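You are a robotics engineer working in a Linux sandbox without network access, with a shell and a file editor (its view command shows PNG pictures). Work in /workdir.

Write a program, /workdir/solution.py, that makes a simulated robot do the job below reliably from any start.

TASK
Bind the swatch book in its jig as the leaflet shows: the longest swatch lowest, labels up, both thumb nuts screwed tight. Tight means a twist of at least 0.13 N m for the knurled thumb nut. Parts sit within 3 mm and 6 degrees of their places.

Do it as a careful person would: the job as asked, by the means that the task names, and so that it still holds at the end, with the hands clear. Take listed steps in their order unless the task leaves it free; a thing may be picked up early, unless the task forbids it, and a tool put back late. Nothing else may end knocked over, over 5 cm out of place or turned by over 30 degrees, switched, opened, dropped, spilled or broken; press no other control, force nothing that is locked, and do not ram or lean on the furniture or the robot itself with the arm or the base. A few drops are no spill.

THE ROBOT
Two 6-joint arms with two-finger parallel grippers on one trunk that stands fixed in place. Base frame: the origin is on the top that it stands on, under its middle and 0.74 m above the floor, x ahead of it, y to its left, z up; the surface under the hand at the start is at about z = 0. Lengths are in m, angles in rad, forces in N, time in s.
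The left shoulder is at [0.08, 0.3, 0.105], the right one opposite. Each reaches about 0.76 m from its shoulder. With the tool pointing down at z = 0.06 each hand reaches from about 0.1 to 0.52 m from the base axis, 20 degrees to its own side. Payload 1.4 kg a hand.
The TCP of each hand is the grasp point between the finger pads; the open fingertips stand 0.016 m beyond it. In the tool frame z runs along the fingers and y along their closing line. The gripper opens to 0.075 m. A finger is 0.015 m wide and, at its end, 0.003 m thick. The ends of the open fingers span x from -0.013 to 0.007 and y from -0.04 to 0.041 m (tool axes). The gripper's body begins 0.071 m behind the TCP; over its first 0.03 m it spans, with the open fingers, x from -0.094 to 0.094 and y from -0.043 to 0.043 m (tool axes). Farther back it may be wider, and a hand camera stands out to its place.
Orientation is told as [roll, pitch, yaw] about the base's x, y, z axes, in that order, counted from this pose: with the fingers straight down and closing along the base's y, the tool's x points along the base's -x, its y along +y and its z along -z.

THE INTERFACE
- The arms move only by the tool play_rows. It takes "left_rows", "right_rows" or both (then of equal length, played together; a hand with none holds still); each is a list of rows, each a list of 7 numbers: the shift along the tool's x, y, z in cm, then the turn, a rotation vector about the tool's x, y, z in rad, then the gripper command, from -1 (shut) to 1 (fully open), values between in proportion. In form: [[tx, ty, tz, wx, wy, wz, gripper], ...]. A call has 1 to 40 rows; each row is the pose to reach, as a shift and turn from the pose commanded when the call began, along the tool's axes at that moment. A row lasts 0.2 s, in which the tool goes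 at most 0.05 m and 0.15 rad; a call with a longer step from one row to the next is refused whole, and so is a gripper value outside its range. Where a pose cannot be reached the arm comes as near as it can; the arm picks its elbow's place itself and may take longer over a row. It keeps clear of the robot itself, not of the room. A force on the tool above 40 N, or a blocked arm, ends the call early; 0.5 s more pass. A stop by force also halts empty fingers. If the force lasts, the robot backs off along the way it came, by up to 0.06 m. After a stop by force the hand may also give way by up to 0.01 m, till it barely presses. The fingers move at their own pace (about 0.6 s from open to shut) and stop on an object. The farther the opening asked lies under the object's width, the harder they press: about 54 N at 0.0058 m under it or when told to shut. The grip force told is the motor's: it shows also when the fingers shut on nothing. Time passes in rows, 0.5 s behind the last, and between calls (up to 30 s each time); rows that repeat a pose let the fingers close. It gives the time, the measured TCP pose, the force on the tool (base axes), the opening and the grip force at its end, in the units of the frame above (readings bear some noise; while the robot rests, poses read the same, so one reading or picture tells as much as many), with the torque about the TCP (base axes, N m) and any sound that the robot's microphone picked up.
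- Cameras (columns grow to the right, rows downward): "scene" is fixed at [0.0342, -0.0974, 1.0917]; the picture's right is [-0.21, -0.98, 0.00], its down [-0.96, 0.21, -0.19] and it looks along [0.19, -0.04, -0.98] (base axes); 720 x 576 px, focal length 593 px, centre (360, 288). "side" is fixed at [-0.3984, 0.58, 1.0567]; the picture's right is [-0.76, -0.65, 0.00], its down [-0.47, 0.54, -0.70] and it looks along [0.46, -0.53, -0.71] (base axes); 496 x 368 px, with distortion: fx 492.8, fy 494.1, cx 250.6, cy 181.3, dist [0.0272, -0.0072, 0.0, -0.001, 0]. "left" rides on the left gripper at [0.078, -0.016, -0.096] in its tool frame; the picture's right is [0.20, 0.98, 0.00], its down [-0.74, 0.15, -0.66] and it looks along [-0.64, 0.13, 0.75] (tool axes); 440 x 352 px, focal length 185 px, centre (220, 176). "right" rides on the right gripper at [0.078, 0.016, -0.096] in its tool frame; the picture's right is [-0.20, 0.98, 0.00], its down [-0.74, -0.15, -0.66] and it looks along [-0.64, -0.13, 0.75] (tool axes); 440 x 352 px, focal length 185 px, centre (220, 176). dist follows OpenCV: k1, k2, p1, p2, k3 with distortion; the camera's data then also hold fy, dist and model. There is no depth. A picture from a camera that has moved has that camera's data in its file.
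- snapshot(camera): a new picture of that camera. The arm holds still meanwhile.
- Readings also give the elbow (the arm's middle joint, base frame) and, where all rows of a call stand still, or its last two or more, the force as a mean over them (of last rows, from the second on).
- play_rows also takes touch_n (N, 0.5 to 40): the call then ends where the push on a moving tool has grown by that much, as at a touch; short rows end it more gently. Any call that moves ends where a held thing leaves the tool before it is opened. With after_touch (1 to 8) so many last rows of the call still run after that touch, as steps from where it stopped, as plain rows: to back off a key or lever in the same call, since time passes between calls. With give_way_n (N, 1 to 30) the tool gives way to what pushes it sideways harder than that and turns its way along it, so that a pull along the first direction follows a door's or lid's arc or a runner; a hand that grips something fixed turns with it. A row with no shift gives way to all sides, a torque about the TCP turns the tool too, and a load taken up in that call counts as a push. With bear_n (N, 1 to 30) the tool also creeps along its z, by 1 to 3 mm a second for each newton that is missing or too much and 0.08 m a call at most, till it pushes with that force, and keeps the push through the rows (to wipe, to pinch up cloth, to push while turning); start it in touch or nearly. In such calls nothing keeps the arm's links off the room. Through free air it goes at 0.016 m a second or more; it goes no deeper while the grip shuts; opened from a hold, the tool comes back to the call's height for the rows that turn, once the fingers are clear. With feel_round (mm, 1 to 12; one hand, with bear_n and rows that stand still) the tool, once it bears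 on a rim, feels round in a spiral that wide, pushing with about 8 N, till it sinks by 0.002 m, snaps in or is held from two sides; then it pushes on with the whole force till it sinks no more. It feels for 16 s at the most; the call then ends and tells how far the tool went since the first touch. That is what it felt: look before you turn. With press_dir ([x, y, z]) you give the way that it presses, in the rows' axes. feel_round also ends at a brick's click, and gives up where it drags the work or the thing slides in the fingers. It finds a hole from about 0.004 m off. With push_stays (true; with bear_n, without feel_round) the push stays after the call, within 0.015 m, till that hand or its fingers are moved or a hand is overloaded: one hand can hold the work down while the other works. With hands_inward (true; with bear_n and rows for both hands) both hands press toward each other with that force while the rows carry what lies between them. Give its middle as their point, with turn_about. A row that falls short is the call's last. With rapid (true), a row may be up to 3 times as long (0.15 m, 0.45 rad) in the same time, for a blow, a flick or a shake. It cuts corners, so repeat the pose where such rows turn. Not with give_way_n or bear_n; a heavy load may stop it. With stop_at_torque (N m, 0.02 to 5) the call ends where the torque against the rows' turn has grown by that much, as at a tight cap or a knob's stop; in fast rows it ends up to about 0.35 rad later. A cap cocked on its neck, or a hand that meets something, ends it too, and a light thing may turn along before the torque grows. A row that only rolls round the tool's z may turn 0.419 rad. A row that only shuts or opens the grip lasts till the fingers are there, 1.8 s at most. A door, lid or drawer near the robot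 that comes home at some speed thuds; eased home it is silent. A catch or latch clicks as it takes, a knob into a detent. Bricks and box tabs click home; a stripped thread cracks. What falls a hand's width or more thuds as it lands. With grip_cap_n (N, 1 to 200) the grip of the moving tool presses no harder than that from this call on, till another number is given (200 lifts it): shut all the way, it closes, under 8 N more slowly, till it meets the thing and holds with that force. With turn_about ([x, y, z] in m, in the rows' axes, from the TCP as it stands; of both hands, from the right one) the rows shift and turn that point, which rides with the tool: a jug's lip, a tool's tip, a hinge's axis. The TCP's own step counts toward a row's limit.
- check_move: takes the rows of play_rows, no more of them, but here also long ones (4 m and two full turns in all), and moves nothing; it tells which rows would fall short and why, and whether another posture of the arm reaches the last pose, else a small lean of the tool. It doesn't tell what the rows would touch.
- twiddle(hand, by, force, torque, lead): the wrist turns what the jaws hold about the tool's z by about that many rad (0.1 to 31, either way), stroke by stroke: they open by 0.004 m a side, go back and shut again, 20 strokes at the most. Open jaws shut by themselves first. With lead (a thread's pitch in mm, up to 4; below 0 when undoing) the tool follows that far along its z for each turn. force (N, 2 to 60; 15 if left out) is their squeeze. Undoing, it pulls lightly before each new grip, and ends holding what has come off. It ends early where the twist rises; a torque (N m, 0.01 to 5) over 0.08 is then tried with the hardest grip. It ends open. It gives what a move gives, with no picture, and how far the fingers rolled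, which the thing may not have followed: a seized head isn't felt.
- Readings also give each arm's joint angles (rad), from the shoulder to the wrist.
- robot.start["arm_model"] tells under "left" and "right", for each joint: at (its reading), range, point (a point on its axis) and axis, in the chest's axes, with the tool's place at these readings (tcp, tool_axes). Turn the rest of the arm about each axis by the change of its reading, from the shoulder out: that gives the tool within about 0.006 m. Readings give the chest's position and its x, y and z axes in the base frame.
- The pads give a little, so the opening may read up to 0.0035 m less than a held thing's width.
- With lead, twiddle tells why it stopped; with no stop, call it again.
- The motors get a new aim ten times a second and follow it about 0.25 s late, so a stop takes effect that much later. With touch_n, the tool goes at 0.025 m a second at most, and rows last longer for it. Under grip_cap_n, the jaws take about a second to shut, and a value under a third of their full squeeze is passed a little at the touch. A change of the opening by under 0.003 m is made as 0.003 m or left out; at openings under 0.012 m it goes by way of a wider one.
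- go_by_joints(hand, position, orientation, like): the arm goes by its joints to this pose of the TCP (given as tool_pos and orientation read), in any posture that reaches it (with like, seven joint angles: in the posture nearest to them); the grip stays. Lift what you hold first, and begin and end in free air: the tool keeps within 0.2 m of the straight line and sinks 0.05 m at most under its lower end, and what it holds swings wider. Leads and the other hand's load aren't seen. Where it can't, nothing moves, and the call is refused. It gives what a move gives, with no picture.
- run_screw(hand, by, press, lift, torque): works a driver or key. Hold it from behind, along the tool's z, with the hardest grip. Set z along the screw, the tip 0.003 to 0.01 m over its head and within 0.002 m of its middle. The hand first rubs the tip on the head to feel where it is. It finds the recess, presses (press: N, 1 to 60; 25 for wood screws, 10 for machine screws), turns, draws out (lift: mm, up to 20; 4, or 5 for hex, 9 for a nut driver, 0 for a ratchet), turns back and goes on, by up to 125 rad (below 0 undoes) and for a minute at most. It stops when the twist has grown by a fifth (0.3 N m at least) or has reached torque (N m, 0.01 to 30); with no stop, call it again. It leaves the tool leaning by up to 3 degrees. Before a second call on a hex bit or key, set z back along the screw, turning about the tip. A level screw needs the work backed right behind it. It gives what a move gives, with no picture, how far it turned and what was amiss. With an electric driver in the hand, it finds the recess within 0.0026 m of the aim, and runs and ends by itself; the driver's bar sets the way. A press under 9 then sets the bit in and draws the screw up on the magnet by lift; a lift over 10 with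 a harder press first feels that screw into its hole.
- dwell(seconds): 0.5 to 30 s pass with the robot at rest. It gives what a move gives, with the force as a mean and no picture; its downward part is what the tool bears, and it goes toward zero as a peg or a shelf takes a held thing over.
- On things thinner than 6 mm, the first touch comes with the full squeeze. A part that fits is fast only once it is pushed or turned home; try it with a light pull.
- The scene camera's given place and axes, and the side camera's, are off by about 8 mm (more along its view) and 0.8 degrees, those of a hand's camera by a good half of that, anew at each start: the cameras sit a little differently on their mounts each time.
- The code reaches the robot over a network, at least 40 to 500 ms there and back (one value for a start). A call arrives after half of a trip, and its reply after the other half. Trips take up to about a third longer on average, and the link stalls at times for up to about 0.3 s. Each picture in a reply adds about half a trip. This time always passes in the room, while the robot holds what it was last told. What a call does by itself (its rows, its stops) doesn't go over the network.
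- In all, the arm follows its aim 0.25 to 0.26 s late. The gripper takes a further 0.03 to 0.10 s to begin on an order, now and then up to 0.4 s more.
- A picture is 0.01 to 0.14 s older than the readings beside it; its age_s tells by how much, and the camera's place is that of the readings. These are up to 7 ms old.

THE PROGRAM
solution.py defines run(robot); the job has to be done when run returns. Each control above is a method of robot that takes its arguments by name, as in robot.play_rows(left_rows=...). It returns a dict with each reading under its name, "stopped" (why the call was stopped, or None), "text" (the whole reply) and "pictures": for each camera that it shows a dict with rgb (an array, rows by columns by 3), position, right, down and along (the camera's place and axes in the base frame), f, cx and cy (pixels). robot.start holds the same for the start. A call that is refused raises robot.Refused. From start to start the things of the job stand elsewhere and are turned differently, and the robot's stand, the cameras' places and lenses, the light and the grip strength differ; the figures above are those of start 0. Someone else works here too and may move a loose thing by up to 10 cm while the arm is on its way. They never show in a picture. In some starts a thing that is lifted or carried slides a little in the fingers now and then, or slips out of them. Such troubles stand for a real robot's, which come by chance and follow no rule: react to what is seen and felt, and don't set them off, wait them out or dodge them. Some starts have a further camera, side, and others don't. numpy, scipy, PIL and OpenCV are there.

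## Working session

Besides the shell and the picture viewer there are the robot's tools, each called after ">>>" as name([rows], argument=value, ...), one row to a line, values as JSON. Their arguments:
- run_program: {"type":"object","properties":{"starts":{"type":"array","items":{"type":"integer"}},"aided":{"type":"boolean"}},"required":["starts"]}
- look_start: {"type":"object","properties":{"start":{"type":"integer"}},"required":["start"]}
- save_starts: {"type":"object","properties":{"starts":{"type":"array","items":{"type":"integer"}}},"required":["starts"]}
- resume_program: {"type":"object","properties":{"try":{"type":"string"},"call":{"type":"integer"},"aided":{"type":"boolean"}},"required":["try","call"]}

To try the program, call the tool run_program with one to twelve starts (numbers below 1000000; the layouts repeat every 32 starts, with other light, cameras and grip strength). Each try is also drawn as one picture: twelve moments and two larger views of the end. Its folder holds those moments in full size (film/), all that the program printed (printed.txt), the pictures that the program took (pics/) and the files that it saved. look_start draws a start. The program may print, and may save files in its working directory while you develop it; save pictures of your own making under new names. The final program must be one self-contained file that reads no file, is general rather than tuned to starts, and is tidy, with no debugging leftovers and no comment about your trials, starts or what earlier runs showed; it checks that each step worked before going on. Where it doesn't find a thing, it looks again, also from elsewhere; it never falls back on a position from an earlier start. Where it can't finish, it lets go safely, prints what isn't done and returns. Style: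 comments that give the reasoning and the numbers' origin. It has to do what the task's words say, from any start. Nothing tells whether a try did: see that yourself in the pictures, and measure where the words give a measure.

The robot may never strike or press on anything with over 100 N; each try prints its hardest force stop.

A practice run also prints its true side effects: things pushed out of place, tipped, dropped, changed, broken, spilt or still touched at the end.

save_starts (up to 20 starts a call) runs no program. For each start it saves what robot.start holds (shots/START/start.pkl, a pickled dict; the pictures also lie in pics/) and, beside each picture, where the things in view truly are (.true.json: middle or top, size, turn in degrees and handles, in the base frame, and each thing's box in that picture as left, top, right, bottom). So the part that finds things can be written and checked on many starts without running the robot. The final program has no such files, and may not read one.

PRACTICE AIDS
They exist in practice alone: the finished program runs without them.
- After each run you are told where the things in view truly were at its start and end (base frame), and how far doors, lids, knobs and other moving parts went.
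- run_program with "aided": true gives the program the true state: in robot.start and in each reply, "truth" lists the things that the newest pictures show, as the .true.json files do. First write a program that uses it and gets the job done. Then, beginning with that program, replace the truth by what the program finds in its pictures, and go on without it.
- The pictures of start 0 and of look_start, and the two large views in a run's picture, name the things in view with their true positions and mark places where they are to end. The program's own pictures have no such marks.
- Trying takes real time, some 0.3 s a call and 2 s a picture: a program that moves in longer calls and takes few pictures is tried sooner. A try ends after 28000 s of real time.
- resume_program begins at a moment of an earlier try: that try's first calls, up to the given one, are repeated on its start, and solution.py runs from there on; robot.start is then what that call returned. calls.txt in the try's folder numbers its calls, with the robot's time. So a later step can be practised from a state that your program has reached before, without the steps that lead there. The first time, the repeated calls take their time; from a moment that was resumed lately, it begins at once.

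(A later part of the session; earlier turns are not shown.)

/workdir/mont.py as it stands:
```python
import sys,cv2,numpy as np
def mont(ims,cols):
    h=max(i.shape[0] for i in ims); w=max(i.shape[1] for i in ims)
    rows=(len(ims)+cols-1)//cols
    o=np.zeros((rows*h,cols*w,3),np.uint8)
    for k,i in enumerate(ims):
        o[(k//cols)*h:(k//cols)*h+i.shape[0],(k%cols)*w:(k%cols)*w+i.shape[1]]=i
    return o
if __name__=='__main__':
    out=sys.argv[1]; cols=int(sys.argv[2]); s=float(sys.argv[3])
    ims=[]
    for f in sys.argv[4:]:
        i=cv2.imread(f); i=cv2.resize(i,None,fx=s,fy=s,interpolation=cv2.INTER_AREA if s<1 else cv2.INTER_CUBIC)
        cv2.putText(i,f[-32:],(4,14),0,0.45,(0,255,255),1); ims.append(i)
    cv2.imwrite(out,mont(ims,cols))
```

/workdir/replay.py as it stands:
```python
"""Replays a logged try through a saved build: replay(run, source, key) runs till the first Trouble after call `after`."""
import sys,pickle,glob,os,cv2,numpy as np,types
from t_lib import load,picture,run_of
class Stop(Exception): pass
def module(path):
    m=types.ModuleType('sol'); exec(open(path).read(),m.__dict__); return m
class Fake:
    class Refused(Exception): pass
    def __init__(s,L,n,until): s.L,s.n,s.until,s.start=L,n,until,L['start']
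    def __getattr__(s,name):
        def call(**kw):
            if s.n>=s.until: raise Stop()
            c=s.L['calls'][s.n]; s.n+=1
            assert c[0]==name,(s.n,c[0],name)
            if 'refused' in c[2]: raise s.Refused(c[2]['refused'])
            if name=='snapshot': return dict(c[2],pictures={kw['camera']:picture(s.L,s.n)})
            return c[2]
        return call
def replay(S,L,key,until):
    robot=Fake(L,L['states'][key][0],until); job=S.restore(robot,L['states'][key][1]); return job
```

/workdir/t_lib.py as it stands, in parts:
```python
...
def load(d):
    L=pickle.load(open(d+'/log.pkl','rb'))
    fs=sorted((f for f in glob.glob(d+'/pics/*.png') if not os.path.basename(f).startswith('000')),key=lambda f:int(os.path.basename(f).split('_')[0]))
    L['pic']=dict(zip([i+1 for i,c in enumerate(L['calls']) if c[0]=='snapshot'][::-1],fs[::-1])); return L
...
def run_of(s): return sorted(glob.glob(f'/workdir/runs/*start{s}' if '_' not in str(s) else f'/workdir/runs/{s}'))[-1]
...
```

>>> run_program(starts=[298,236,239,94,114,19,246,267,1001,1002,1003,1004], aided=true)

```text
start 298: the program ran to its end; ended at 2207 s after 1179 calls; force stops 0; side effects: none; picture: runs/031_start298/film.png
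truly, at the start (base frame, m): back board middle [0.408, 0.46, 0.025], turned 11.0 degrees; black swatch card middle [0.243, -0.223, 0.014], turned -84.0 degrees; blue swatch card middle [0.224, 0.302, 0.014], turned -74.0 degrees; green swatch card middle [0.177, 0.466, 0.014], turned -74.0 degrees; red swatch card middle [0.226, -0.054, 0.014], turned -84.0 degrees; orange swatch card middle [0.2, 0.384, 0.014], turned -74.0 degrees; yellow swatch card middle [0.251, -0.308, 0.014], turned -84.0 degrees; pink swatch card middle [0.247, 0.22, 0.014], turned -74.0 degrees; white swatch card middle [0.299, 0.077, 0.012], turned -174.0 degrees; header card middle [0.41, -0.035, 0.014], turned -86.0 degrees; binding strip middle [0.416, -0.115, 0.014], turned -86.0 degrees; knurled thumb nut middle [0.433, -0.222, 0.007], turned 30.0 degrees; knurled thumb nut middle [0.463, -0.317, 0.007], turned -86.0 degrees; binding leaflet middle [0.576, 0.176, 0.133], turned -91.0 degrees; ribbed rest middle [0.213, 0.341, 0.006], turned -74.0 degrees; ribbed rest middle [0.238, -0.178, 0.006], turned -84.0 degrees
truly, at the end (base frame, m): back board middle [0.3, 0.1, 0.035], turned -90.0 degrees; black swatch card middle [0.292, 0.101, 0.016], turned -91.0 degrees; blue swatch card middle [0.298, 0.1, 0.02], turned -90.0 degrees; green swatch card middle [0.303, 0.101, 0.024], turned -91.0 degrees; red swatch card middle [0.309, 0.101, 0.028], turned -91.0 degrees; orange swatch card middle [0.316, 0.1, 0.032], turned -90.0 degrees; yellow swatch card middle [0.321, 0.101, 0.036], turned -90.0 degrees; pink swatch card middle [0.327, 0.101, 0.04], turned -91.0 degrees; white swatch card middle [0.334, 0.1, 0.044], turned -91.0 degrees; header card middle [0.343, 0.1,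 0.047], turned -92.0 degrees; binding strip middle [0.343, 0.1, 0.051], turned -92.0 degrees; knurled thumb nut middle [0.319, 0.1, 0.059], turned -27.0 degrees; knurled thumb nut middle [0.364, 0.099, 0.059], turned -121.0 degrees
The book is bound, and both thumb nuts are tight.
calls 1179 troubles 3 []

start 236: the program ran to its end; ended at 2052 s after 1015 calls; force stops 0; side effects: none; picture: runs/031_start236/film.png
truly, at the start (base frame, m): back board middle [0.372, 0.198, 0.025], turned -154.0 degrees; black swatch card middle [0.255, -0.273, 0.014], turned -85.0 degrees; blue swatch card middle [0.198, 0.212, 0.014], turned -86.0 degrees; green swatch card middle [0.186, 0.382, 0.014], turned -86.0 degrees; red swatch card middle [0.24, -0.103, 0.014], turned -85.0 degrees; orange swatch card middle [0.192, 0.297, 0.014], turned -86.0 degrees; yellow swatch card middle [0.262, -0.358, 0.014], turned -85.0 degrees; pink swatch card middle [0.204, 0.127, 0.014], turned -86.0 degrees; white swatch card middle [0.435, -0.344, 0.002], turned 2.0 degrees; header card middle [0.404, -0.14, 0.014], turned -84.0 degrees; binding strip middle [0.413, -0.22, 0.014], turned -84.0 degrees; knurled thumb nut middle [0.128, -0.255, 0.007], turned 152.0 degrees; knurled thumb nut middle [0.402, -0.419, 0.007], turned 72.0 degrees; ribbed rest middle [0.408, -0.175, 0.006], turned -84.0 degrees; ribbed rest middle [0.251, -0.228, 0.006], turned -85.0 degrees; ribbed rest middle [0.195, 0.252, 0.006], turned -86.0 degrees
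truly, at the end (base frame, m): back board middle [0.3, 0.0, 0.035], turned -90.0 degrees; black swatch card middle [0.291, 0.0, 0.016], turned -90.0 degrees; blue swatch card middle [0.297, 0.0, 0.02], turned -91.0 degrees; green swatch card middle [0.303, 0.001, 0.024], turned -91.0 degrees; red swatch card middle [0.309, 0.001, 0.028], turned -91.0 degrees; orange swatch card middle [0.316, 0.001, 0.032], turned -91.0 degrees; yellow swatch card middle [0.321, -0.001, 0.036], turned -91.0 degrees; pink swatch card middle [0.327, 0.001, 0.04], turned -91.0 degrees; white swatch card middle [0.333, 0.0, 0.044], turned -91.0 degrees; header card middle [0.341, 0.0, 0.047], turned -91.0 degrees; binding strip middle [0.341, -0.001, 0.051], turned -91.0 degrees; knurled thumb nut middle [0.128, -0.255, 0.007], turned 152.0 degrees; knurled thumb nut middle [0.319, 0.0, 0.059], turned 50.0 degrees
Not finished, because the second thumb nut is out of reach. Still to be bound or tightened: second thumb nut.
calls 1015 troubles 20 []

start 239: the program ran to its end; ended at 1619 s after 755 calls; force stops 0; side effects: none; picture: runs/031_start239/film.png
truly, at the start (base frame, m): back board middle [0.404, 0.42, 0.025], turned 171.0 degrees; black swatch card middle [0.263, -0.098, 0.014], turned -84.0 degrees; blue swatch card middle [0.263, 0.405, 0.014], turned -90.0 degrees; green swatch card middle [0.263, 0.575, 0.014], turned -90.0 degrees; red swatch card middle [0.246, 0.071, 0.014], turned -84.0 degrees; orange swatch card middle [0.263, 0.49, 0.014], turned -90.0 degrees; yellow swatch card middle [0.272, -0.183, 0.014], turned -84.0 degrees; pink swatch card middle [0.263, 0.32, 0.014], turned -90.0 degrees; white swatch card middle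 [0.127, 0.143, 0.002], turned -177.0 degrees; header card middle [0.403, 0.068, 0.014], turned -94.0 degrees; binding strip middle [0.396, -0.012, 0.014], turned -94.0 degrees; knurled thumb nut middle [0.038, -0.108, 0.007], turned -130.0 degrees; knurled thumb nut middle [0.439, -0.276, 0.007], turned 119.0 degrees; binding leaflet middle [0.588, 0.274, 0.133], turned -85.0 degrees; folded blue t-shirt middle [0.605, -0.26, 0.031], turned 3.0 degrees; ribbed rest middle [0.263, 0.445, 0.006], turned -90.0 degrees
truly, at the end (base frame, m): back board middle [0.301, 0.2, 0.035], turned -90.0 degrees; black swatch card middle [0.291, 0.2, 0.016], turned -91.0 degrees; blue swatch card middle [0.297, 0.201, 0.02], turned -91.0 degrees; green swatch card middle [0.303, 0.201, 0.024], turned -91.0 degrees; red swatch card middle [0.309, 0.201, 0.028], turned -91.0 degrees; orange swatch card middle [0.315, 0.2, 0.032], turned -90.0 degrees; yellow swatch card middle [0.321, 0.2, 0.036], turned -91.0 degrees; pink swatch card middle [0.327, 0.2, 0.04], turned -91.0 degrees; white swatch card middle [0.333, 0.2, 0.044], turned -91.0 degrees; header card middle [0.342, 0.2, 0.047], turned -92.0 degrees; binding strip middle [0.342, 0.2, 0.051], turned -92.0 degrees; knurled thumb nut middle [0.365, 0.199, 0.059], turned -148.0 degrees; knurled thumb nut middle [0.32, 0.2, 0.059], turned -8.0 degrees
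The book is bound, and both thumb nuts are tight.
calls 755 troubles 0 []

start 94: the program ran to its end; ended at 1689 s after 944 calls; force stops 0; side effects: none; picture: runs/031_start94/film.png
truly, at the start (base frame, m): back board middle [0.377, 0.263, 0.025], turned -1.0 degrees; black swatch card middle [0.249, -0.288, 0.014], turned -86.0 degrees; blue swatch card middle [0.233, 0.244, 0.014], turned -86.0 degrees; green swatch card middle [0.222, 0.413, 0.014], turned -86.0 degrees; red swatch card middle [0.238, -0.118, 0.014], turned -86.0 degrees; orange swatch card middle [0.228, 0.328, 0.014], turned -86.0 degrees; yellow swatch card middle [0.255, -0.373, 0.014], turned -86.0 degrees; pink swatch card middle [0.239, 0.159, 0.014], turned -86.0 degrees; white swatch card middle [0.327, 0.009, 0.012], turned 21.0 degrees; header card middle [0.393, -0.136, 0.014], turned -81.0 degrees; binding strip middle [0.406, -0.215, 0.014], turned -81.0 degrees; knurled thumb nut middle [0.41, -0.313, 0.007], turned -132.0 degrees; knurled thumb nut middle [0.328, -0.443, 0.007], turned -20.0 degrees; ribbed rest middle [0.399, -0.17, 0.006], turned -81.0 degrees; ribbed rest middle [0.246, -0.243, 0.006], turned -86.0 degrees; ribbed rest middle [0.231, 0.284, 0.006], turned -86.0 degrees
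truly, at the end (base frame, m): back board middle [0.3, 0.0, 0.035], turned -90.0 degrees; black swatch card middle [0.291, 0.001, 0.016], turned -91.0 degrees; blue swatch card middle [0.297, 0.001, 0.02], turned -91.0 degrees; green swatch card middle [0.303, 0.001, 0.024], turned -91.0 degrees; red swatch card middle [0.309, 0.0, 0.028], turned -91.0 degrees; orange swatch card middle [0.315, 0.0, 0.032], turned -91.0 degrees; yellow swatch card middle [0.321, 0.0, 0.036], turned -91.0 degrees; pink swatch card middle [0.327, 0.0, 0.04], turned -91.0 degrees; white swatch card middle [0.333, 0.0, 0.044], turned -91.0 degrees; header card middle [0.341, 0.0, 0.047], turned -91.0 degrees; binding strip middle [0.341, -0.001, 0.051], turned -91.0 degrees; knurled thumb nut middle [0.364, 0.0, 0.059], turned -126.0 degrees; knurled thumb nut middle [0.319, 0.0, 0.059], turned -5.0 degrees
The book is bound, and both thumb nuts are tight.
calls 944 troubles 0 []

start 114: the program ran to its end; ended at 1441 s after 692 calls; force stops 0; side effects: none; picture: runs/031_start114/film.png
truly, at the start (base frame, m): back board middle [0.397, 0.096, 0.025], turned -18.0 degrees; black swatch card middle [0.236, -0.515, 0.014], turned -96.0 degrees; blue swatch card middle [0.166, -0.014, 0.014], turned -79.0 degrees; green swatch card middle [0.133, 0.153, 0.014], turned -79.0 degrees; red swatch card middle [0.253, -0.346, 0.014], turned -96.0 degrees; orange swatch card middle [0.149, 0.069, 0.014], turned -79.0 degrees; yellow swatch card middle [0.227, -0.6, 0.014], turned -96.0 degrees; pink swatch card middle [0.183, -0.097, 0.014], turned -79.0 degrees; white swatch card middle [0.297, -0.169, 0.012], turned -46.0 degrees; header card middle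 [0.396, -0.348, 0.014], turned -78.0 degrees; binding strip middle [0.413, -0.426, 0.014], turned -78.0 degrees; knurled thumb nut middle [0.255, -0.264, 0.007], turned -13.0 degrees; knurled thumb nut middle [0.427, -0.538, 0.007], turned -22.0 degrees; ribbed rest middle [0.404, -0.382, 0.006], turned -78.0 degrees; binding leaflet middle [0.605, -0.208, 0.133], turned -92.0 degrees; folded grey t-shirt middle [0.613, 0.26, 0.031], turned -3.0 degrees
truly, at the end (base frame, m): back board middle [0.302, -0.2, 0.035], turned -90.0 degrees; black swatch card middle [0.292, -0.2, 0.016], turned -91.0 degrees; blue swatch card middle [0.299, -0.2, 0.02], turned -91.0 degrees; green swatch card middle [0.305, -0.2, 0.024], turned -90.0 degrees; red swatch card middle [0.31, -0.2, 0.028], turned -90.0 degrees; orange swatch card middle [0.317, -0.2, 0.032], turned -91.0 degrees; yellow swatch card middle [0.322, -0.2, 0.036], turned -91.0 degrees; pink swatch card middle [0.329, -0.199, 0.04], turned -91.0 degrees; white swatch card middle [0.334, -0.201, 0.044], turned -91.0 degrees; header card middle [0.343, -0.2, 0.047], turned -91.0 degrees; binding strip middle [0.342, -0.2, 0.051], turned -92.0 degrees; knurled thumb nut middle [0.366, -0.201, 0.059], turned -91.0 degrees; knurled thumb nut middle [0.321, -0.2, 0.059], turned -17.0 degrees
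The book is bound, and both thumb nuts are tight.
calls 692 troubles 0 []

start 19: the program ran to its end; ended at 1435 s after 753 calls; force stops 0; side effects: none; picture: runs/031_start19/film.png
truly, at the start (base frame, m): back board middle [0.432, 0.4, 0.025], turned -9.0 degrees; black swatch card middle [0.153, -0.065, 0.014], turned -98.0 degrees; blue swatch card middle [0.25, 0.431, 0.014], turned -98.0 degrees; green swatch card middle [0.272, 0.599, 0.014], turned -98.0 degrees; red swatch card middle [0.176, 0.104, 0.014], turned -98.0 degrees; orange swatch card middle [0.261, 0.515, 0.014], turned -98.0 degrees; yellow swatch card middle [0.142, -0.149, 0.014], turned -98.0 degrees; pink swatch card middle [0.238, 0.346, 0.014], turned -98.0 degrees; white swatch card middle [0.317, 0.203, 0.012], turned -53.0 degrees; header card middle [0.382, 0.023, 0.014], turned -124.0 degrees; binding strip middle [0.338, -0.044, 0.014], turned -124.0 degrees; knurled thumb nut middle [0.285, -0.236, 0.007], turned 34.0 degrees; knurled thumb nut middle [0.299, -0.154, 0.007], turned -22.0 degrees; binding leaflet middle [0.601, 0.181, 0.133], turned -93.0 degrees; folded blue t-shirt middle [0.605, -0.26, 0.031], turned 3.0 degrees; folded blue t-shirt middle [0.603, -0.253, 0.01], turned 3.0 degrees
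truly, at the end (base frame, m): back board middle [0.301, 0.2, 0.035], turned -90.0 degrees; black swatch card middle [0.291, 0.201, 0.016], turned -90.0 degrees; blue swatch card middle [0.299, 0.201, 0.02], turned -90.0 degrees; green swatch card middle [0.304, 0.2, 0.024], turned -91.0 degrees; red swatch card middle [0.31, 0.201, 0.028], turned -91.0 degrees; orange swatch card middle [0.316, 0.2, 0.032], turned -91.0 degrees; yellow swatch card middle [0.321, 0.201, 0.036], turned -91.0 degrees; pink swatch card middle [0.329, 0.2, 0.04], turned -90.0 degrees; white swatch card middle [0.333, 0.199, 0.044], turned -91.0 degrees; header card middle [0.343, 0.2, 0.047], turned -91.0 degrees; binding strip middle [0.342, 0.199, 0.051], turned -91.0 degrees; knurled thumb nut middle [0.32, 0.2, 0.059], turned -58.0 degrees; knurled thumb nut middle [0.365, 0.199, 0.059], turned 145.0 degrees
The book is bound, and both thumb nuts are tight.
calls 753 troubles 1 []

start 246: the program ran to its end; ended at 1480 s after 798 calls; force stops 0; side effects: none; picture: runs/031_start246/film.png
truly, at the start (base frame, m): back board middle [0.492, 0.062, 0.025], turned 92.0 degrees; black swatch card middle [0.261, -0.471, 0.014], turned -86.0 degrees; blue swatch card middle [0.181, 0.004, 0.014], turned -101.0 degrees; green swatch card middle [0.213, 0.171, 0.014], turned -101.0 degrees; red swatch card middle [0.249, -0.302, 0.014], turned -86.0 degrees; orange swatch card middle [0.197, 0.087, 0.014], turned -101.0 degrees; yellow swatch card middle [0.267, -0.556, 0.014], turned -86.0 degrees; pink swatch card middle [0.165, -0.08, 0.014], turned -101.0 degrees; white swatch card middle [0.42, -0.54, 0.002], turned 122.0 degrees; header card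 middle [0.398, -0.327, 0.014], turned -92.0 degrees; binding strip middle [0.396, -0.407, 0.014], turned -92.0 degrees; knurled thumb nut middle [0.46, -0.224, 0.007], turned 121.0 degrees; knurled thumb nut middle [0.094, -0.458, 0.007], turned 23.0 degrees; ribbed rest middle [0.397, -0.362, 0.006], turned -92.0 degrees; binding leaflet middle [0.612, -0.226, 0.133], turned -90.0 degrees; ribbed rest middle [0.258, -0.427, 0.006], turned -86.0 degrees
truly, at the end (base frame, m): back board middle [0.302, -0.2, 0.035], turned -90.0 degrees; black swatch card middle [0.292, -0.199, 0.016], turned -91.0 degrees; blue swatch card middle [0.298, -0.199, 0.02], turned -91.0 degrees; green swatch card middle [0.304, -0.2, 0.024], turned -91.0 degrees; red swatch card middle [0.31, -0.199, 0.028], turned -91.0 degrees; orange swatch card middle [0.316, -0.199, 0.032], turned -91.0 degrees; yellow swatch card middle [0.322, -0.201, 0.036], turned -91.0 degrees; pink swatch card middle [0.329, -0.201, 0.04], turned -91.0 degrees; white swatch card middle [0.334, -0.2, 0.044], turned -91.0 degrees; header card middle [0.342, -0.2, 0.047], turned -91.0 degrees; binding strip middle [0.342, -0.201, 0.051], turned -92.0 degrees; knurled thumb nut middle [0.321, -0.2, 0.059], turned 57.0 degrees; knurled thumb nut middle [0.366, -0.201, 0.059], turned 157.0 degrees
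The book is bound, and both thumb nuts are tight.
calls 798 troubles 1 []

start 267: the program ran to its end; ended at 1769 s after 994 calls; force stops 0; side effects: none; picture: runs/031_start267/film.png
truly, at the start (base frame, m): back board middle [0.389, 0.26, 0.025], turned -13.0 degrees; black swatch card middle [0.262, -0.28, 0.014], turned -77.0 degrees; blue swatch card middle [0.215, 0.217, 0.014], turned -98.0 degrees; green swatch card middle [0.24, 0.385, 0.014], turned -98.0 degrees; red swatch card middle [0.225, -0.114, 0.014], turned -77.0 degrees; orange swatch card middle [0.227, 0.301, 0.014], turned -98.0 degrees; yellow swatch card middle [0.281, -0.363, 0.014], turned -77.0 degrees; pink swatch card middle [0.202, 0.133, 0.014], turned -98.0 degrees; white swatch card middle [0.296, 0.069, 0.009], turned 96.0 degrees; header card middle [0.4, -0.13, 0.014], turned -90.0 degrees; binding strip middle [0.4, -0.21, 0.014], turned -90.0 degrees; knurled thumb nut middle [0.428, -0.339, 0.007], turned 92.0 degrees; knurled thumb nut middle [0.432, -0.449, 0.007], turned 162.0 degrees; ribbed rest middle [0.4, -0.165, 0.006], turned -90.0 degrees; ribbed rest middle [0.252, -0.236, 0.006], turned -77.0 degrees; ribbed rest middle [0.221, 0.256, 0.006], turned -98.0 degrees
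truly, at the end (base frame, m): back board middle [0.301, 0.0, 0.035], turned -90.0 degrees; black swatch card middle [0.291, 0.0, 0.016], turned -91.0 degrees; blue swatch card middle [0.297, 0.0, 0.02], turned -91.0 degrees; green swatch card middle [0.304, 0.0, 0.024], turned -90.0 degrees; red swatch card middle [0.309, 0.0, 0.028], turned -90.0 degrees; orange swatch card middle [0.315, 0.0, 0.032], turned -91.0 degrees; yellow swatch card middle [0.321, -0.001, 0.036], turned -90.0 degrees; pink swatch card middle [0.327, -0.001, 0.04], turned -91.0 degrees; white swatch card middle [0.334, -0.001, 0.044], turned -91.0 degrees; header card middle [0.342, -0.001, 0.047], turned -91.0 degrees; binding strip middle [0.342, -0.001, 0.051], turned -91.0 degrees; knurled thumb nut middle [0.365, -0.001, 0.059], turned 145.0 degrees; knurled thumb nut middle [0.32, 0.0, 0.059], turned -134.0 degrees
The book is bound, and both thumb nuts are tight.
calls 994 troubles 1 []

start 1001: the program ran to its end; ended at 1526 s after 764 calls; force stops 0; side effects: none; picture: runs/031_start1001/film.png
truly, at the start (base frame, m): back board middle [0.411, 0.1, 0.025], turned -168.0 degrees; black swatch card middle [0.255, -0.378, 0.014], turned -90.0 degrees; blue swatch card middle [0.234, 0.105, 0.014], turned -101.0 degrees; green swatch card middle [0.266, 0.272, 0.014], turned -101.0 degrees; red swatch card middle [0.254, -0.208, 0.014], turned -90.0 degrees; orange swatch card middle [0.25, 0.188, 0.014], turned -101.0 degrees; yellow swatch card middle [0.256, -0.463, 0.014], turned -90.0 degrees; pink swatch card middle [0.218, 0.021, 0.014], turned -101.0 degrees; white swatch card middle [0.401, -0.413, 0.002], turned 14.0 degrees; header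 card middle [0.405, -0.221, 0.014], turned -110.0 degrees; binding strip middle [0.377, -0.296, 0.014], turned -110.0 degrees; knurled thumb nut middle [0.075, -0.496, 0.007], turned -137.0 degrees; knurled thumb nut middle [0.39, -0.59, 0.007], turned -147.0 degrees; ribbed rest middle [0.392, -0.254, 0.006], turned -110.0 degrees; ribbed rest middle [0.255, -0.333, 0.006], turned -90.0 degrees; folded grey t-shirt middle [0.613, 0.36, 0.031], turned -3.0 degrees
truly, at the end (base frame, m): back board middle [0.301, -0.1, 0.035], turned -90.0 degrees; black swatch card middle [0.292, -0.1, 0.016], turned -91.0 degrees; blue swatch card middle [0.298, -0.1, 0.02], turned -91.0 degrees; green swatch card middle [0.304, -0.1, 0.024], turned -91.0 degrees; red swatch card middle [0.31, -0.101, 0.028], turned -91.0 degrees; orange swatch card middle [0.316, -0.1, 0.032], turned -91.0 degrees; yellow swatch card middle [0.322, -0.101, 0.036], turned -91.0 degrees; pink swatch card middle [0.328, -0.101, 0.04], turned -91.0 degrees; white swatch card middle [0.334, -0.101, 0.044], turned -91.0 degrees; header card middle [0.342, -0.101, 0.047], turned -91.0 degrees; binding strip middle [0.342, -0.101, 0.051], turned -91.0 degrees; knurled thumb nut middle [0.365, -0.101, 0.059], turned 8.0 degrees; knurled thumb nut middle [0.32, -0.1, 0.059], turned -102.0 degrees
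The book is bound, and both thumb nuts are tight.
calls 764 troubles 0 []

start 1002: the program ran to its end; ended at 2353 s after 1193 calls; force stops 0; side effects: none; picture: runs/031_start1002/film.png
truly, at the start (base frame, m): back board middle [0.408, 0.46, 0.025], turned 11.0 degrees; black swatch card middle [0.243, -0.223, 0.014], turned -84.0 degrees; blue swatch card middle [0.224, 0.302, 0.014], turned -74.0 degrees; green swatch card middle [0.177, 0.466, 0.014], turned -74.0 degrees; red swatch card middle [0.226, -0.054, 0.014], turned -84.0 degrees; orange swatch card middle [0.2, 0.384, 0.014], turned -74.0 degrees; yellow swatch card middle [0.251, -0.308, 0.014], turned -84.0 degrees; pink swatch card middle [0.247, 0.22, 0.014], turned -74.0 degrees; white swatch card middle [0.299, 0.077, 0.012], turned -174.0 degrees; header card middle [0.41, -0.035, 0.014], turned -86.0 degrees; binding strip middle [0.416, -0.115, 0.014], turned -86.0 degrees; knurled thumb nut middle [0.433, -0.222, 0.007], turned 30.0 degrees; knurled thumb nut middle [0.463, -0.317, 0.007], turned -86.0 degrees; binding leaflet middle [0.576, 0.176, 0.133], turned -91.0 degrees; ribbed rest middle [0.213, 0.341, 0.006], turned -74.0 degrees; ribbed rest middle [0.238, -0.178, 0.006], turned -84.0 degrees
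truly, at the end (base frame, m): back board middle [0.301, 0.1, 0.035], turned -90.0 degrees; black swatch card middle [0.291, 0.101, 0.016], turned -90.0 degrees; blue swatch card middle [0.298, 0.1, 0.02], turned -91.0 degrees; green swatch card middle [0.304, 0.1, 0.024], turned -91.0 degrees; red swatch card middle [0.31, 0.101, 0.028], turned -91.0 degrees; orange swatch card middle [0.315, 0.101, 0.032], turned -91.0 degrees; yellow swatch card middle [0.322, 0.101, 0.036], turned -91.0 degrees; pink swatch card middle [0.327, 0.101, 0.04], turned -91.0 degrees; white swatch card middle [0.333, 0.1, 0.044], turned -92.0 degrees; header card middle [0.342, 0.099, 0.047], turned -92.0 degrees; binding strip middle [0.342, 0.1, 0.051], turned -92.0 degrees; knurled thumb nut middle [0.32, 0.1, 0.059], turned -149.0 degrees; knurled thumb nut middle [0.365, 0.099, 0.059], turned 85.0 degrees
The book is bound, and both thumb nuts are tight.
calls 1193 troubles 1 []

start 1003: the program ran to its end; ended at 1786 s after 990 calls; force stops 0; side effects: none; picture: runs/031_start1003/film.png
truly, at the start (base frame, m): back board middle [0.389, 0.26, 0.025], turned -13.0 degrees; black swatch card middle [0.262, -0.28, 0.014], turned -77.0 degrees; blue swatch card middle [0.215, 0.217, 0.014], turned -98.0 degrees; green swatch card middle [0.24, 0.385, 0.014], turned -98.0 degrees; red swatch card middle [0.225, -0.114, 0.014], turned -77.0 degrees; orange swatch card middle [0.227, 0.301, 0.014], turned -98.0 degrees; yellow swatch card middle [0.281, -0.363, 0.014], turned -77.0 degrees; pink swatch card middle [0.202, 0.133, 0.014], turned -98.0 degrees; white swatch card middle [0.296, 0.069, 0.009], turned 96.0 degrees; header card middle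 [0.4, -0.13, 0.014], turned -90.0 degrees; binding strip middle [0.4, -0.21, 0.014], turned -90.0 degrees; knurled thumb nut middle [0.428, -0.339, 0.007], turned 92.0 degrees; knurled thumb nut middle [0.432, -0.449, 0.007], turned 162.0 degrees; ribbed rest middle [0.4, -0.165, 0.006], turned -90.0 degrees; ribbed rest middle [0.252, -0.236, 0.006], turned -77.0 degrees; ribbed rest middle [0.221, 0.256, 0.006], turned -98.0 degrees
truly, at the end (base frame, m): back board middle [0.3, 0.0, 0.035], turned -90.0 degrees; black swatch card middle [0.292, 0.001, 0.016], turned -91.0 degrees; blue swatch card middle [0.298, 0.0, 0.02], turned -91.0 degrees; green swatch card middle [0.304, 0.0, 0.024], turned -91.0 degrees; red swatch card middle [0.31, -0.001, 0.028], turned -91.0 degrees; orange swatch card middle [0.316, -0.001, 0.032], turned -91.0 degrees; yellow swatch card middle [0.322, 0.0, 0.036], turned -91.0 degrees; pink swatch card middle [0.328, 0.0, 0.04], turned -91.0 degrees; white swatch card middle [0.334, 0.0, 0.044], turned -91.0 degrees; header card middle [0.342, 0.0, 0.047], turned -91.0 degrees; binding strip middle [0.343, -0.001, 0.051], turned -92.0 degrees; knurled thumb nut middle [0.319, 0.0, 0.059], turned 94.0 degrees; knurled thumb nut middle [0.364, -0.001, 0.059], turned -15.0 degrees
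The book is bound, and both thumb nuts are tight.
calls 990 troubles 1 []

start 1004: the program ran to its end; ended at 1312 s after 715 calls; force stops 0; side effects: none; picture: runs/031_start1004/film.png
truly, at the start (base frame, m): back board middle [0.372, 0.198, 0.025], turned -154.0 degrees; black swatch card middle [0.255, -0.273, 0.014], turned -85.0 degrees; blue swatch card middle [0.198, 0.212, 0.014], turned -86.0 degrees; green swatch card middle [0.186, 0.382, 0.014], turned -86.0 degrees; red swatch card middle [0.24, -0.103, 0.014], turned -85.0 degrees; orange swatch card middle [0.192, 0.297, 0.014], turned -86.0 degrees; yellow swatch card middle [0.262, -0.358, 0.014], turned -85.0 degrees; pink swatch card middle [0.204, 0.127, 0.014], turned -86.0 degrees; white swatch card middle [0.435, -0.344, 0.002], turned 2.0 degrees; header card middle [0.404, -0.14, 0.014], turned -84.0 degrees; binding strip middle [0.413, -0.22, 0.014], turned -84.0 degrees; knurled thumb nut middle [0.128, -0.255, 0.007], turned 152.0 degrees; knurled thumb nut middle [0.402, -0.419, 0.007], turned 72.0 degrees; ribbed rest middle [0.408, -0.175, 0.006], turned -84.0 degrees; ribbed rest middle [0.251, -0.228, 0.006], turned -85.0 degrees; ribbed rest middle [0.195, 0.252, 0.006], turned -86.0 degrees
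truly, at the end (base frame, m): back board middle [0.301, 0.0, 0.035], turned -90.0 degrees; black swatch card middle [0.291, 0.0, 0.016], turned -91.0 degrees; blue swatch card middle [0.297, 0.0, 0.02], turned -91.0 degrees; green swatch card middle [0.303, 0.001, 0.024], turned -91.0 degrees; red swatch card middle [0.309, 0.0, 0.028], turned -91.0 degrees; orange swatch card middle [0.315, 0.0, 0.032], turned -91.0 degrees; yellow swatch card middle [0.321, 0.0, 0.036], turned -91.0 degrees; pink swatch card middle [0.327, 0.0, 0.04], turned -91.0 degrees; white swatch card middle [0.333, 0.001, 0.044], turned -91.0 degrees; header card middle [0.341, 0.0, 0.047], turned -91.0 degrees; binding strip middle [0.341, 0.0, 0.051], turned -91.0 degrees; knurled thumb nut middle [0.128, -0.255, 0.007], turned 152.0 degrees; knurled thumb nut middle [0.32, 0.0, 0.059], turned 170.0 degrees
Not finished, because the second thumb nut is out of reach. Still to be bound or tightened: second thumb nut.
calls 715 troubles 21 []
```

```bash
cd /workdir && cp -r src src_031 && cp solution.py sol_031.py; grep -E "^0 [0-9]+ " runs/031_start1004/notes.txt | tail -32 | cut -c1-150; ls runs | grep -E "start(12|44|76|108)$"; for d in runs/*start76; do echo $d; grep -E "^0 [0-9]+ (PICK|TROUBLE|DRAG).*nut" $d/notes.txt | cut -c1-150| head; done
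```

```text
0 553 PUT first thumb nut 0.00 0.00 1.26 [0.20 0.08 -2.6]
0 568 TURN first thumb nut turned 8.2 firm False twist 0.02
0 577 TURN first thumb nut turned 12.4 firm False twist 0.00
0 586 TURN first thumb nut turned 16.5 firm False twist 0.01
0 595 TURN first thumb nut turned 20.6 firm False twist 0.01
0 606 TURN first thumb nut turned 24.7 firm False twist 0.00
0 615 TURN first thumb nut turned 28.9 firm False twist 0.03
0 624 TURN first thumb nut turned 33.0 firm True twist 0.12
0 635 TURN first thumb nut turned 37.1 firm True twist 0.23
0 646 TURN first thumb nut turned 41.2 firm True twist 0.18
0 658 TURN first thumb nut turned 45.4 firm True twist 0.24
0 669 TURN first thumb nut turned 49.5 firm True twist 0.44
0 677 TROUBLE the second thumb nut is out of reach
0 679 TROUBLE the second thumb nut is out of reach
0 681 TROUBLE the second thumb nut is out of reach
0 683 TROUBLE the second thumb nut is out of reach
0 685 TROUBLE the second thumb nut is out of reach
0 687 TROUBLE the second thumb nut is out of reach
0 689 TROUBLE the second thumb nut is out of reach
0 691 TROUBLE the second thumb nut is out of reach
0 693 TROUBLE the second thumb nut is out of reach
0 695 TROUBLE the second thumb nut is out of reach
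0 697 TROUBLE the second thumb nut is out of reach
0 699 TROUBLE the second thumb nut is out of reach
0 701 TROUBLE the second thumb nut is out of reach
0 703 TROUBLE the second thumb nut is out of reach
0 705 TROUBLE the second thumb nut is out of reach
0 707 TROUBLE the second thumb nut is out of reach
0 709 TROUBLE the second thumb nut is out of reach
0 711 TROUBLE the second thumb nut is out of reach
0 713 TROUBLE the second thumb nut is out of reach
0 715 TROUBLE the second thumb nut is out of reach
020_start76
021_start76
runs/020_start76
runs/021_start76
```

```bash
cd /workdir && grep -E "^0 [0-9]+ (TROUBLE|MISS|CRASH|SHORT|DRAG|POSTURE)" runs/031_*/notes.txt | grep -v "out of reach" | cut -c1-170; grep -E "scene.*nut" runs/031_start1004/notes.txt | head -8
```

```text
runs/031_start1002/notes.txt:0 119 MISS black swatch 0.00 0.00
runs/031_start1002/notes.txt:0 135 MISS black swatch 1.50 0.00
runs/031_start1002/notes.txt:0 159 MISS black swatch -1.50 0.00
runs/031_start1002/notes.txt:0 189 MISS black swatch 0.75 -1.30
runs/031_start1002/notes.txt:0 206 MISS black swatch -0.75 -1.30
runs/031_start1002/notes.txt:0 233 MISS black swatch 0.75 1.30
runs/031_start1002/notes.txt:0 256 MISS black swatch -0.75 1.30
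runs/031_start1002/notes.txt:0 272 MISS black swatch 2.2 -1.30
runs/031_start1002/notes.txt:0 293 MISS black swatch 2.2 1.30
runs/031_start1002/notes.txt:0 310 MISS black swatch -2.2 -1.30
runs/031_start1002/notes.txt:0 344 MISS black swatch 3.0 0.00
runs/031_start1002/notes.txt:0 364 MISS black swatch -2.2 1.30
runs/031_start1002/notes.txt:0 385 TROUBLE the right arm does not come to rest where it should
runs/031_start1003/notes.txt:0 79 TROUBLE the back board is not to be seen in its place
runs/031_start1003/notes.txt:0 345 MISS pink swatch 0.00 0.00
runs/031_start1003/notes.txt:0 395 MISS white swatch 0.00 0.00
runs/031_start1004/notes.txt:0 486 TROUBLE the first thumb nut is not where it was
runs/031_start19/notes.txt:0 66 SHORT left 0.01 t: 133.6
runs/031_start19/notes.txt:0 67 TROUBLE the left arm was stopped: stopped in row 3 (left hand): the held thing left the tool; the commanded pose is now the measured one
runs/031_start19/notes.txt:0 386 MISS binding strip 0.00 0.00
runs/031_start246/notes.txt:0 21 TROUBLE the left arm cannot take up the pose
runs/031_start246/notes.txt:0 103 MISS back board 0.00 0.00
runs/031_start246/notes.txt:0 159 MISS black swatch 0.00 0.00
runs/031_start246/notes.txt:0 169 MISS black swatch 1.50 0.00
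runs/031_start246/notes.txt:0 179 MISS black swatch -1.50 0.00
runs/031_start246/notes.txt:0 188 MISS black swatch 0.75 -1.30
runs/031_start246/notes.txt:0 198 MISS black swatch -0.75 -1.30
runs/031_start246/notes.txt:0 347 MISS orange swatch 0.00 0.00
runs/031_start267/notes.txt:0 13 TROUBLE there is no room to lay down the white swatch
runs/031_start267/notes.txt:0 122 MISS black swatch 0.00 0.00
runs/031_start298/notes.txt:0 174 MISS blue swatch 0.00 0.00
runs/031_start298/notes.txt:0 307 MISS yellow swatch 0.00 0.00
runs/031_start298/notes.txt:0 319 MISS yellow swatch 1.50 0.00
runs/031_start298/notes.txt:0 332 MISS yellow swatch -1.50 0.00
runs/031_start298/notes.txt:0 347 MISS yellow swatch 0.75 -1.30
runs/031_start298/notes.txt:0 365 MISS yellow swatch -0.75 -1.30
runs/031_start298/notes.txt:0 378 MISS yellow swatch 0.75 1.30
runs/031_start298/notes.txt:0 400 MISS yellow swatch -0.75 1.30
runs/031_start298/notes.txt:0 414 MISS yellow swatch 2.2 -1.30
runs/031_start298/notes.txt:0 427 MISS yellow swatch 2.2 1.30
runs/031_start298/notes.txt:0 457 MISS yellow swatch -2.2 -1.30
runs/031_start298/notes.txt:0 469 MISS yellow swatch 3.0 0.00
runs/031_start298/notes.txt:0 484 MISS yellow swatch -2.2 1.30
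runs/031_start298/notes.txt:0 498 MISS yellow swatch -3.0 0.00
runs/031_start298/notes.txt:0 515 MISS yellow swatch 0.00 -2.6
runs/031_start298/notes.txt:0 516 TROUBLE the yellow swatch does not go in
runs/031_start298/notes.txt:0 683 TROUBLE the header card is not to be seen in the fingers
runs/031_start298/notes.txt:0 763 MISS binding strip 0.00 0.00
runs/031_start298/notes.txt:0 777 MISS binding strip 1.50 0.00
runs/031_start298/notes.txt:0 815 SHORT right 0.32 t: 1314.3
runs/031_start298/notes.txt:0 816 TROUBLE the right arm was stopped: stopped in row 14 (right hand): the held thing left the tool; the commanded pose is now the measured 
1 12 scene scene first thumb nut 0.78 [413.7 -412.9 -0.00] 0.00
1 12 scene scene second thumb nut 0.77 [140.3 -248.4 0.00] 0.00
1 492 scene scene first thumb nut 0.84 [320.4 -468.1 -0.00] 0.00
1 678 scene scene second thumb nut 0.76 [116.8 -256.4 -0.00] 0.00
1 680 scene scene second thumb nut 0.71 [116.9 -256.5 -0.00] 0.00
1 682 scene scene second thumb nut 0.69 [116.8 -256.6 -0.00] -0.00
1 684 scene scene second thumb nut 0.68 [116.8 -256.6 -0.00] 0.00
1 686 scene scene second thumb nut 0.67 [116.8 -256.5 -0.00] 0.00
```

```bash
cd /workdir && cat nn.py vm.py | head -70; ls runs/021_start76 runs/020_start76; grep -n -i "nut" runs/021_start76/printed.txt | head -20
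```

```text
"""nt.py start from to [maxlevel] [name-substring for truth] [grep]"""
import pickle,sys,glob,re,numpy as np
s=sys.argv[1]; d=sorted(glob.glob(f'runs/*start{s}' if '_' not in s else f'runs/{s}'))[-1]
L=pickle.load(open(d+'/log.pkl','rb')); a,b=int(sys.argv[2]),int(sys.argv[3]); lv=int(sys.argv[4]) if len(sys.argv)>4 else 1
name=sys.argv[5] if len(sys.argv)>5 else ''; pat=sys.argv[6] if len(sys.argv)>6 else ''
out=[(n,1,t) for l,n,t in L['notes'] if a<=n<=b and l<=lv and re.search(pat,t)]
if name:
    for i,c in enumerate(L['calls']):
        if a<=i+1<=b and c[0]=='snapshot':
            for t in c[2].get('truth',[]):
                if name in t['name']: out.append((i+1,0,f"   TRUE {t['name'][:6]} {(np.array(t['centre'])*1e3).round(1).tolist()} yaw {t['yaw']} tilt {t.get('tilt')}"))
for n,_,t in sorted(out,key=lambda e:e[:2]): print(n,t[:170])
"""vm.py run:call,call run:call ... [z2] [c(..)] [n4] [raw]"""
import sys,subprocess,cv2
from mont import mont
opts=[a for a in sys.argv[1:] if ':' not in a]; ims=[]
cols=int(next((a[1:] for a in opts if a[0]=='n'),4))
for a in sys.argv[1:]:
    if ':' in a:
        r,cs=a.split(':')
        import glob
        r=sorted(glob.glob(f'runs/*start{r}'))[-1][5:] if '_' not in r else r
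        for c in cs.split(','):
            sys.argv_backup=sys.argv; g={'__name__':'x'}; old=sys.argv; sys.argv=['vw.py',r,c]+opts
            exec(open('vw.py').read(),g); sys.argv=old; im=g['ims'][0]; cv2.putText(im,r.split('start')[1],(3,30),0,.5,(0,255,255),2); ims.append(im)
cv2.imwrite('v/a.png',mont(ims,min(cols,len(ims))))
runs/020_start76:
calls.txt
film
film.png
log.pkl
notes.txt
pics
printed.txt
solution.py

runs/021_start76:
calls.txt
film
film.png
log.pkl
notes.txt
pics
printed.txt
solution.py
```

```bash
cd /workdir && python vm.py 031_start1004:12,678 z2 raw
```

```text
(no output)
```

View /workdir/v/a.png

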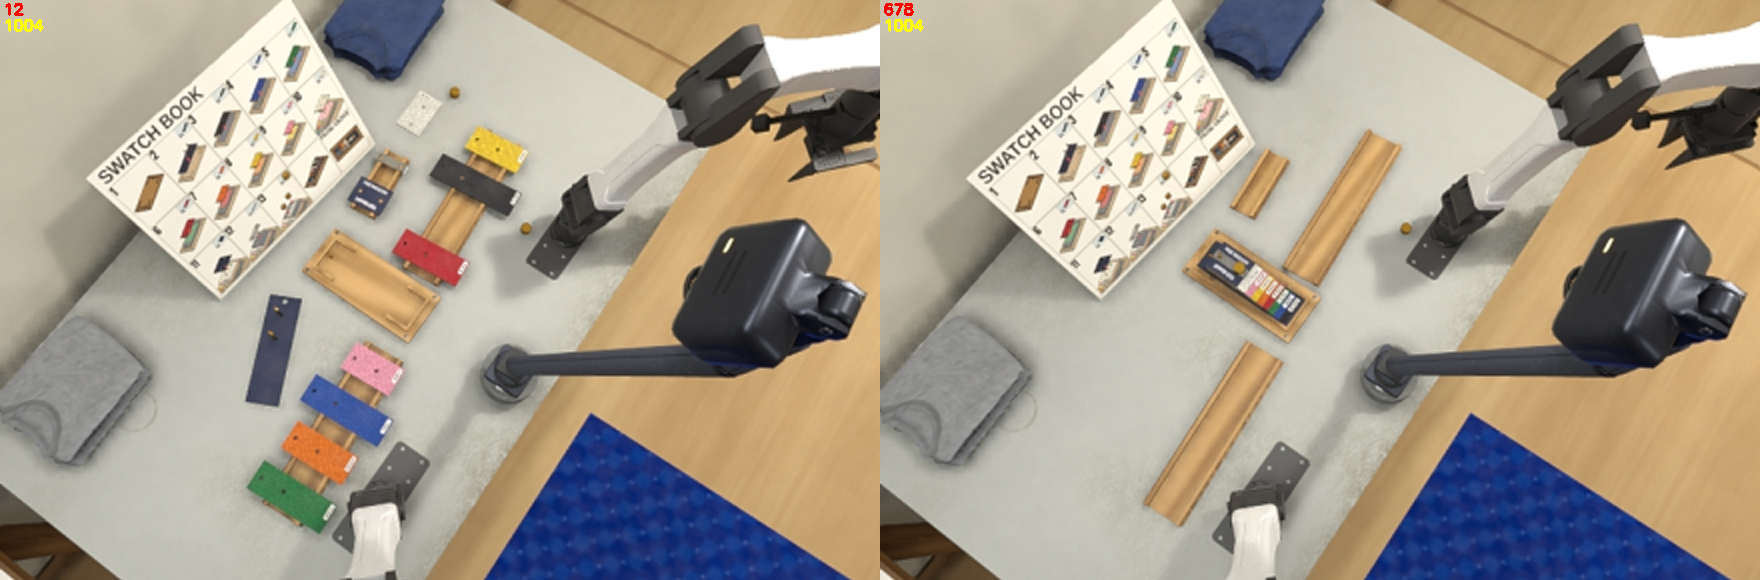

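```bash
cd /workdir && cat runs/021_start76/printed.txt | tail -5 | cut -c1-200; grep -i nut runs/020_start76/notes.txt | head; python nn.py 031_start236 0 2000 0 "" "nut" | grep -v TURN | head -20; python nn.py 031_start236 0 2000 1 "" "scene.*nut" | head -5;  python nn.py 031_start1004 670 680 1 nut ""
```

```text
calls 444 troubles 0 [', line 1699, in put_in\n    self.enter(arm, place)\n    ~~~~~~~~~~^^^^^^^^^^^^\n  File "solution.py", line 2005, in enter\n    raise Done\n<run_path>.Done\n']
1 11 scene first thumb nut 0.82 [412.9 -399.2 0.00] 0.00 in sight 1.00
1 11 scene second thumb nut 0.81 [141.5 -234.4 0.00] 0.00 in sight 1.00
463 PICK first thumb nut right cost 0.03 G 0.00 -0.00 flip False
515 PUT first thumb nut 0.00 0.00 1.33 [1.11 -0.59 -2.5]
620 TROUBLE the second thumb nut is out of reach
658 TROUBLE the second thumb nut is out of reach
696 TROUBLE the second thumb nut is out of reach
698 TROUBLE the second thumb nut is out of reach
736 TROUBLE the second thumb nut is out of reach
774 TROUBLE the second thumb nut is out of reach
812 TROUBLE the second thumb nut is out of reach
814 TROUBLE the second thumb nut is out of reach
852 TROUBLE the second thumb nut is out of reach
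887 TROUBLE the second thumb nut is out of reach
889 TROUBLE the second thumb nut is out of reach
891 TROUBLE the second thumb nut is out of reach
893 TROUBLE the second thumb nut is out of reach
895 TROUBLE the second thumb nut is out of reach
897 TROUBLE the second thumb nut is out of reach
899 TROUBLE the second thumb nut is out of reach
901 TROUBLE the second thumb nut is out of reach
939 TROUBLE the second thumb nut is out of reach
12 scene scene first thumb nut 0.80 [394.0 -413.9 -0.00] -0.00
12 scene scene second thumb nut 0.79 [121.4 -250.7 0.00] 0.00
621 scene scene second thumb nut 0.51 [307.8 753.5 0.00] -0.00
621 scene scene second thumb nut 0.51 [307.8 753.5 0.00] -0.00
628 scene scene second thumb nut 0.50 [307.8 753.5 0.00] 0.00
677    TRUE knurle [128.0, -255.0, 7.0] yaw 152.0 tilt 0
677    TRUE knurle [320.0, 0.0, 59.0] yaw 170.0 tilt 0
677 TROUBLE the second thumb nut is out of reach
678    TRUE knurle [128.0, -255.0, 7.0] yaw 152.0 tilt 0
678    TRUE knurle [320.0, 0.0, 59.0] yaw 170.0 tilt 0
678 scene scene second thumb nut 0.76 [116.8 -256.4 -0.00] 0.00
679    TRUE knurle [128.0, -255.0, 7.0] yaw 152.0 tilt 0
679    TRUE knurle [320.0, 0.0, 59.0] yaw 170.0 tilt 0
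679 TROUBLE the second thumb nut is out of reach
680    TRUE knurle [128.0, -255.0, 7.0] yaw 152.0 tilt 0
680    TRUE knurle [320.0, 0.0, 59.0] yaw 170.0 tilt 0
680 scene scene second thumb nut 0.71 [116.9 -256.5 -0.00] 0.00
```

```bash
cd /workdir && cat t_reach.py | head -50; python - <<'E'
from replay import *
S=module('sol_031.py'); np.set_printoptions(precision=3,suppress=True,linewidth=200)
for r in ('031_start1004','031_start236'):
    L=load(run_of(r)); print([k for k in L['states']][-24:-16])
    job=replay(S,L,12,10**9); b=job.belief
    print(r,'jig',b['jig'][:3,3],'nut',b['second thumb nut'][:3,3], np.sqrt(np.diag(b.P)[b.place['second thumb nut']]))
    for a in job.arms: print(a.name,b[a.errors][:12], np.sqrt(np.diag(b.P)[b.place[a.errors]][:12]))
    print('scene',b['scene'][:3,3])
E
```

```text
from replay import *
S=module('solution.py'); L=load(run_of(sys.argv[1])); job=replay(S,L,int(sys.argv[2]),10**6)
part=S.ALL[int(sys.argv[2])]; lies=job.belief[part.name]; print(lies[:3,3], job.world.where('leaflet')[:3,3], S.yaw_of(job.world.where('leaflet')))
fingers=S.gripper_points(S.opening_for(part))
for arm in job.arms[1:]:
    print('unsure',arm.unsure())
    for G,c in S.grasps(part):
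        q=arm.solve(lies@G,1)
        if q is None: continue
        if S.margin(q)>-0.1: print(round(np.degrees(S.turn_of(G))),round(np.degrees(np.arcsin(-G[0,2]))),'margin %.2f'%S.margin(q),'gap',np.round(job.room.gap(arm,q,fingers)),np.round(job.room.gap(arm,arm.sunk(q,-35),fingers)),q.round(2))
[10, 11, 't486', 12, 't677', 't679', 't681', 't683']
031_start1004 jig [289.567   0.46    0.312] nut [ 117.311 -255.831    0.001] [3.293 2.743 0.3   0.    0.    0.   ]
left [ 2.223 -2.445  0.667 -0.001 -0.014 -0.    -0.003 -0.003  0.01   0.033  0.021 -0.001] [3.08  2.755 0.835 0.002 0.003 0.001 0.006 0.005 0.006 0.003 0.002 0.003]
right [ 4.674  1.194 -1.247 -0.004 -0.016 -0.    -0.009  0.012  0.005  0.048  0.02  -0.029] [3.42  2.767 0.805 0.001 0.002 0.001 0.006 0.005 0.006 0.003 0.001 0.002]
scene [ -24.454  246.285 1070.519]
[9, 10, 11, 12, 't620', 't658', 't696', 't698']
031_start236 jig [286.11    0.189   0.421] nut [ 114.602 -257.096    0.002] [3.392 2.753 0.3   0.    0.    0.   ]
left [-2.263 -3.138 -1.048  0.001 -0.015 -0.     0.001  0.002  0.01   0.041  0.018 -0.004] [3.163 2.784 0.835 0.002 0.003 0.001 0.007 0.005 0.006 0.003 0.002 0.003]
right [ 3.006  1.09  -1.74  -0.004 -0.018 -0.    -0.006  0.003  0.013  0.046  0.019 -0.029] [3.558 2.783 0.915 0.002 0.002 0.001 0.007 0.005 0.007 0.003 0.001 0.002]
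scene [  53.952  173.21  1103.121]
```

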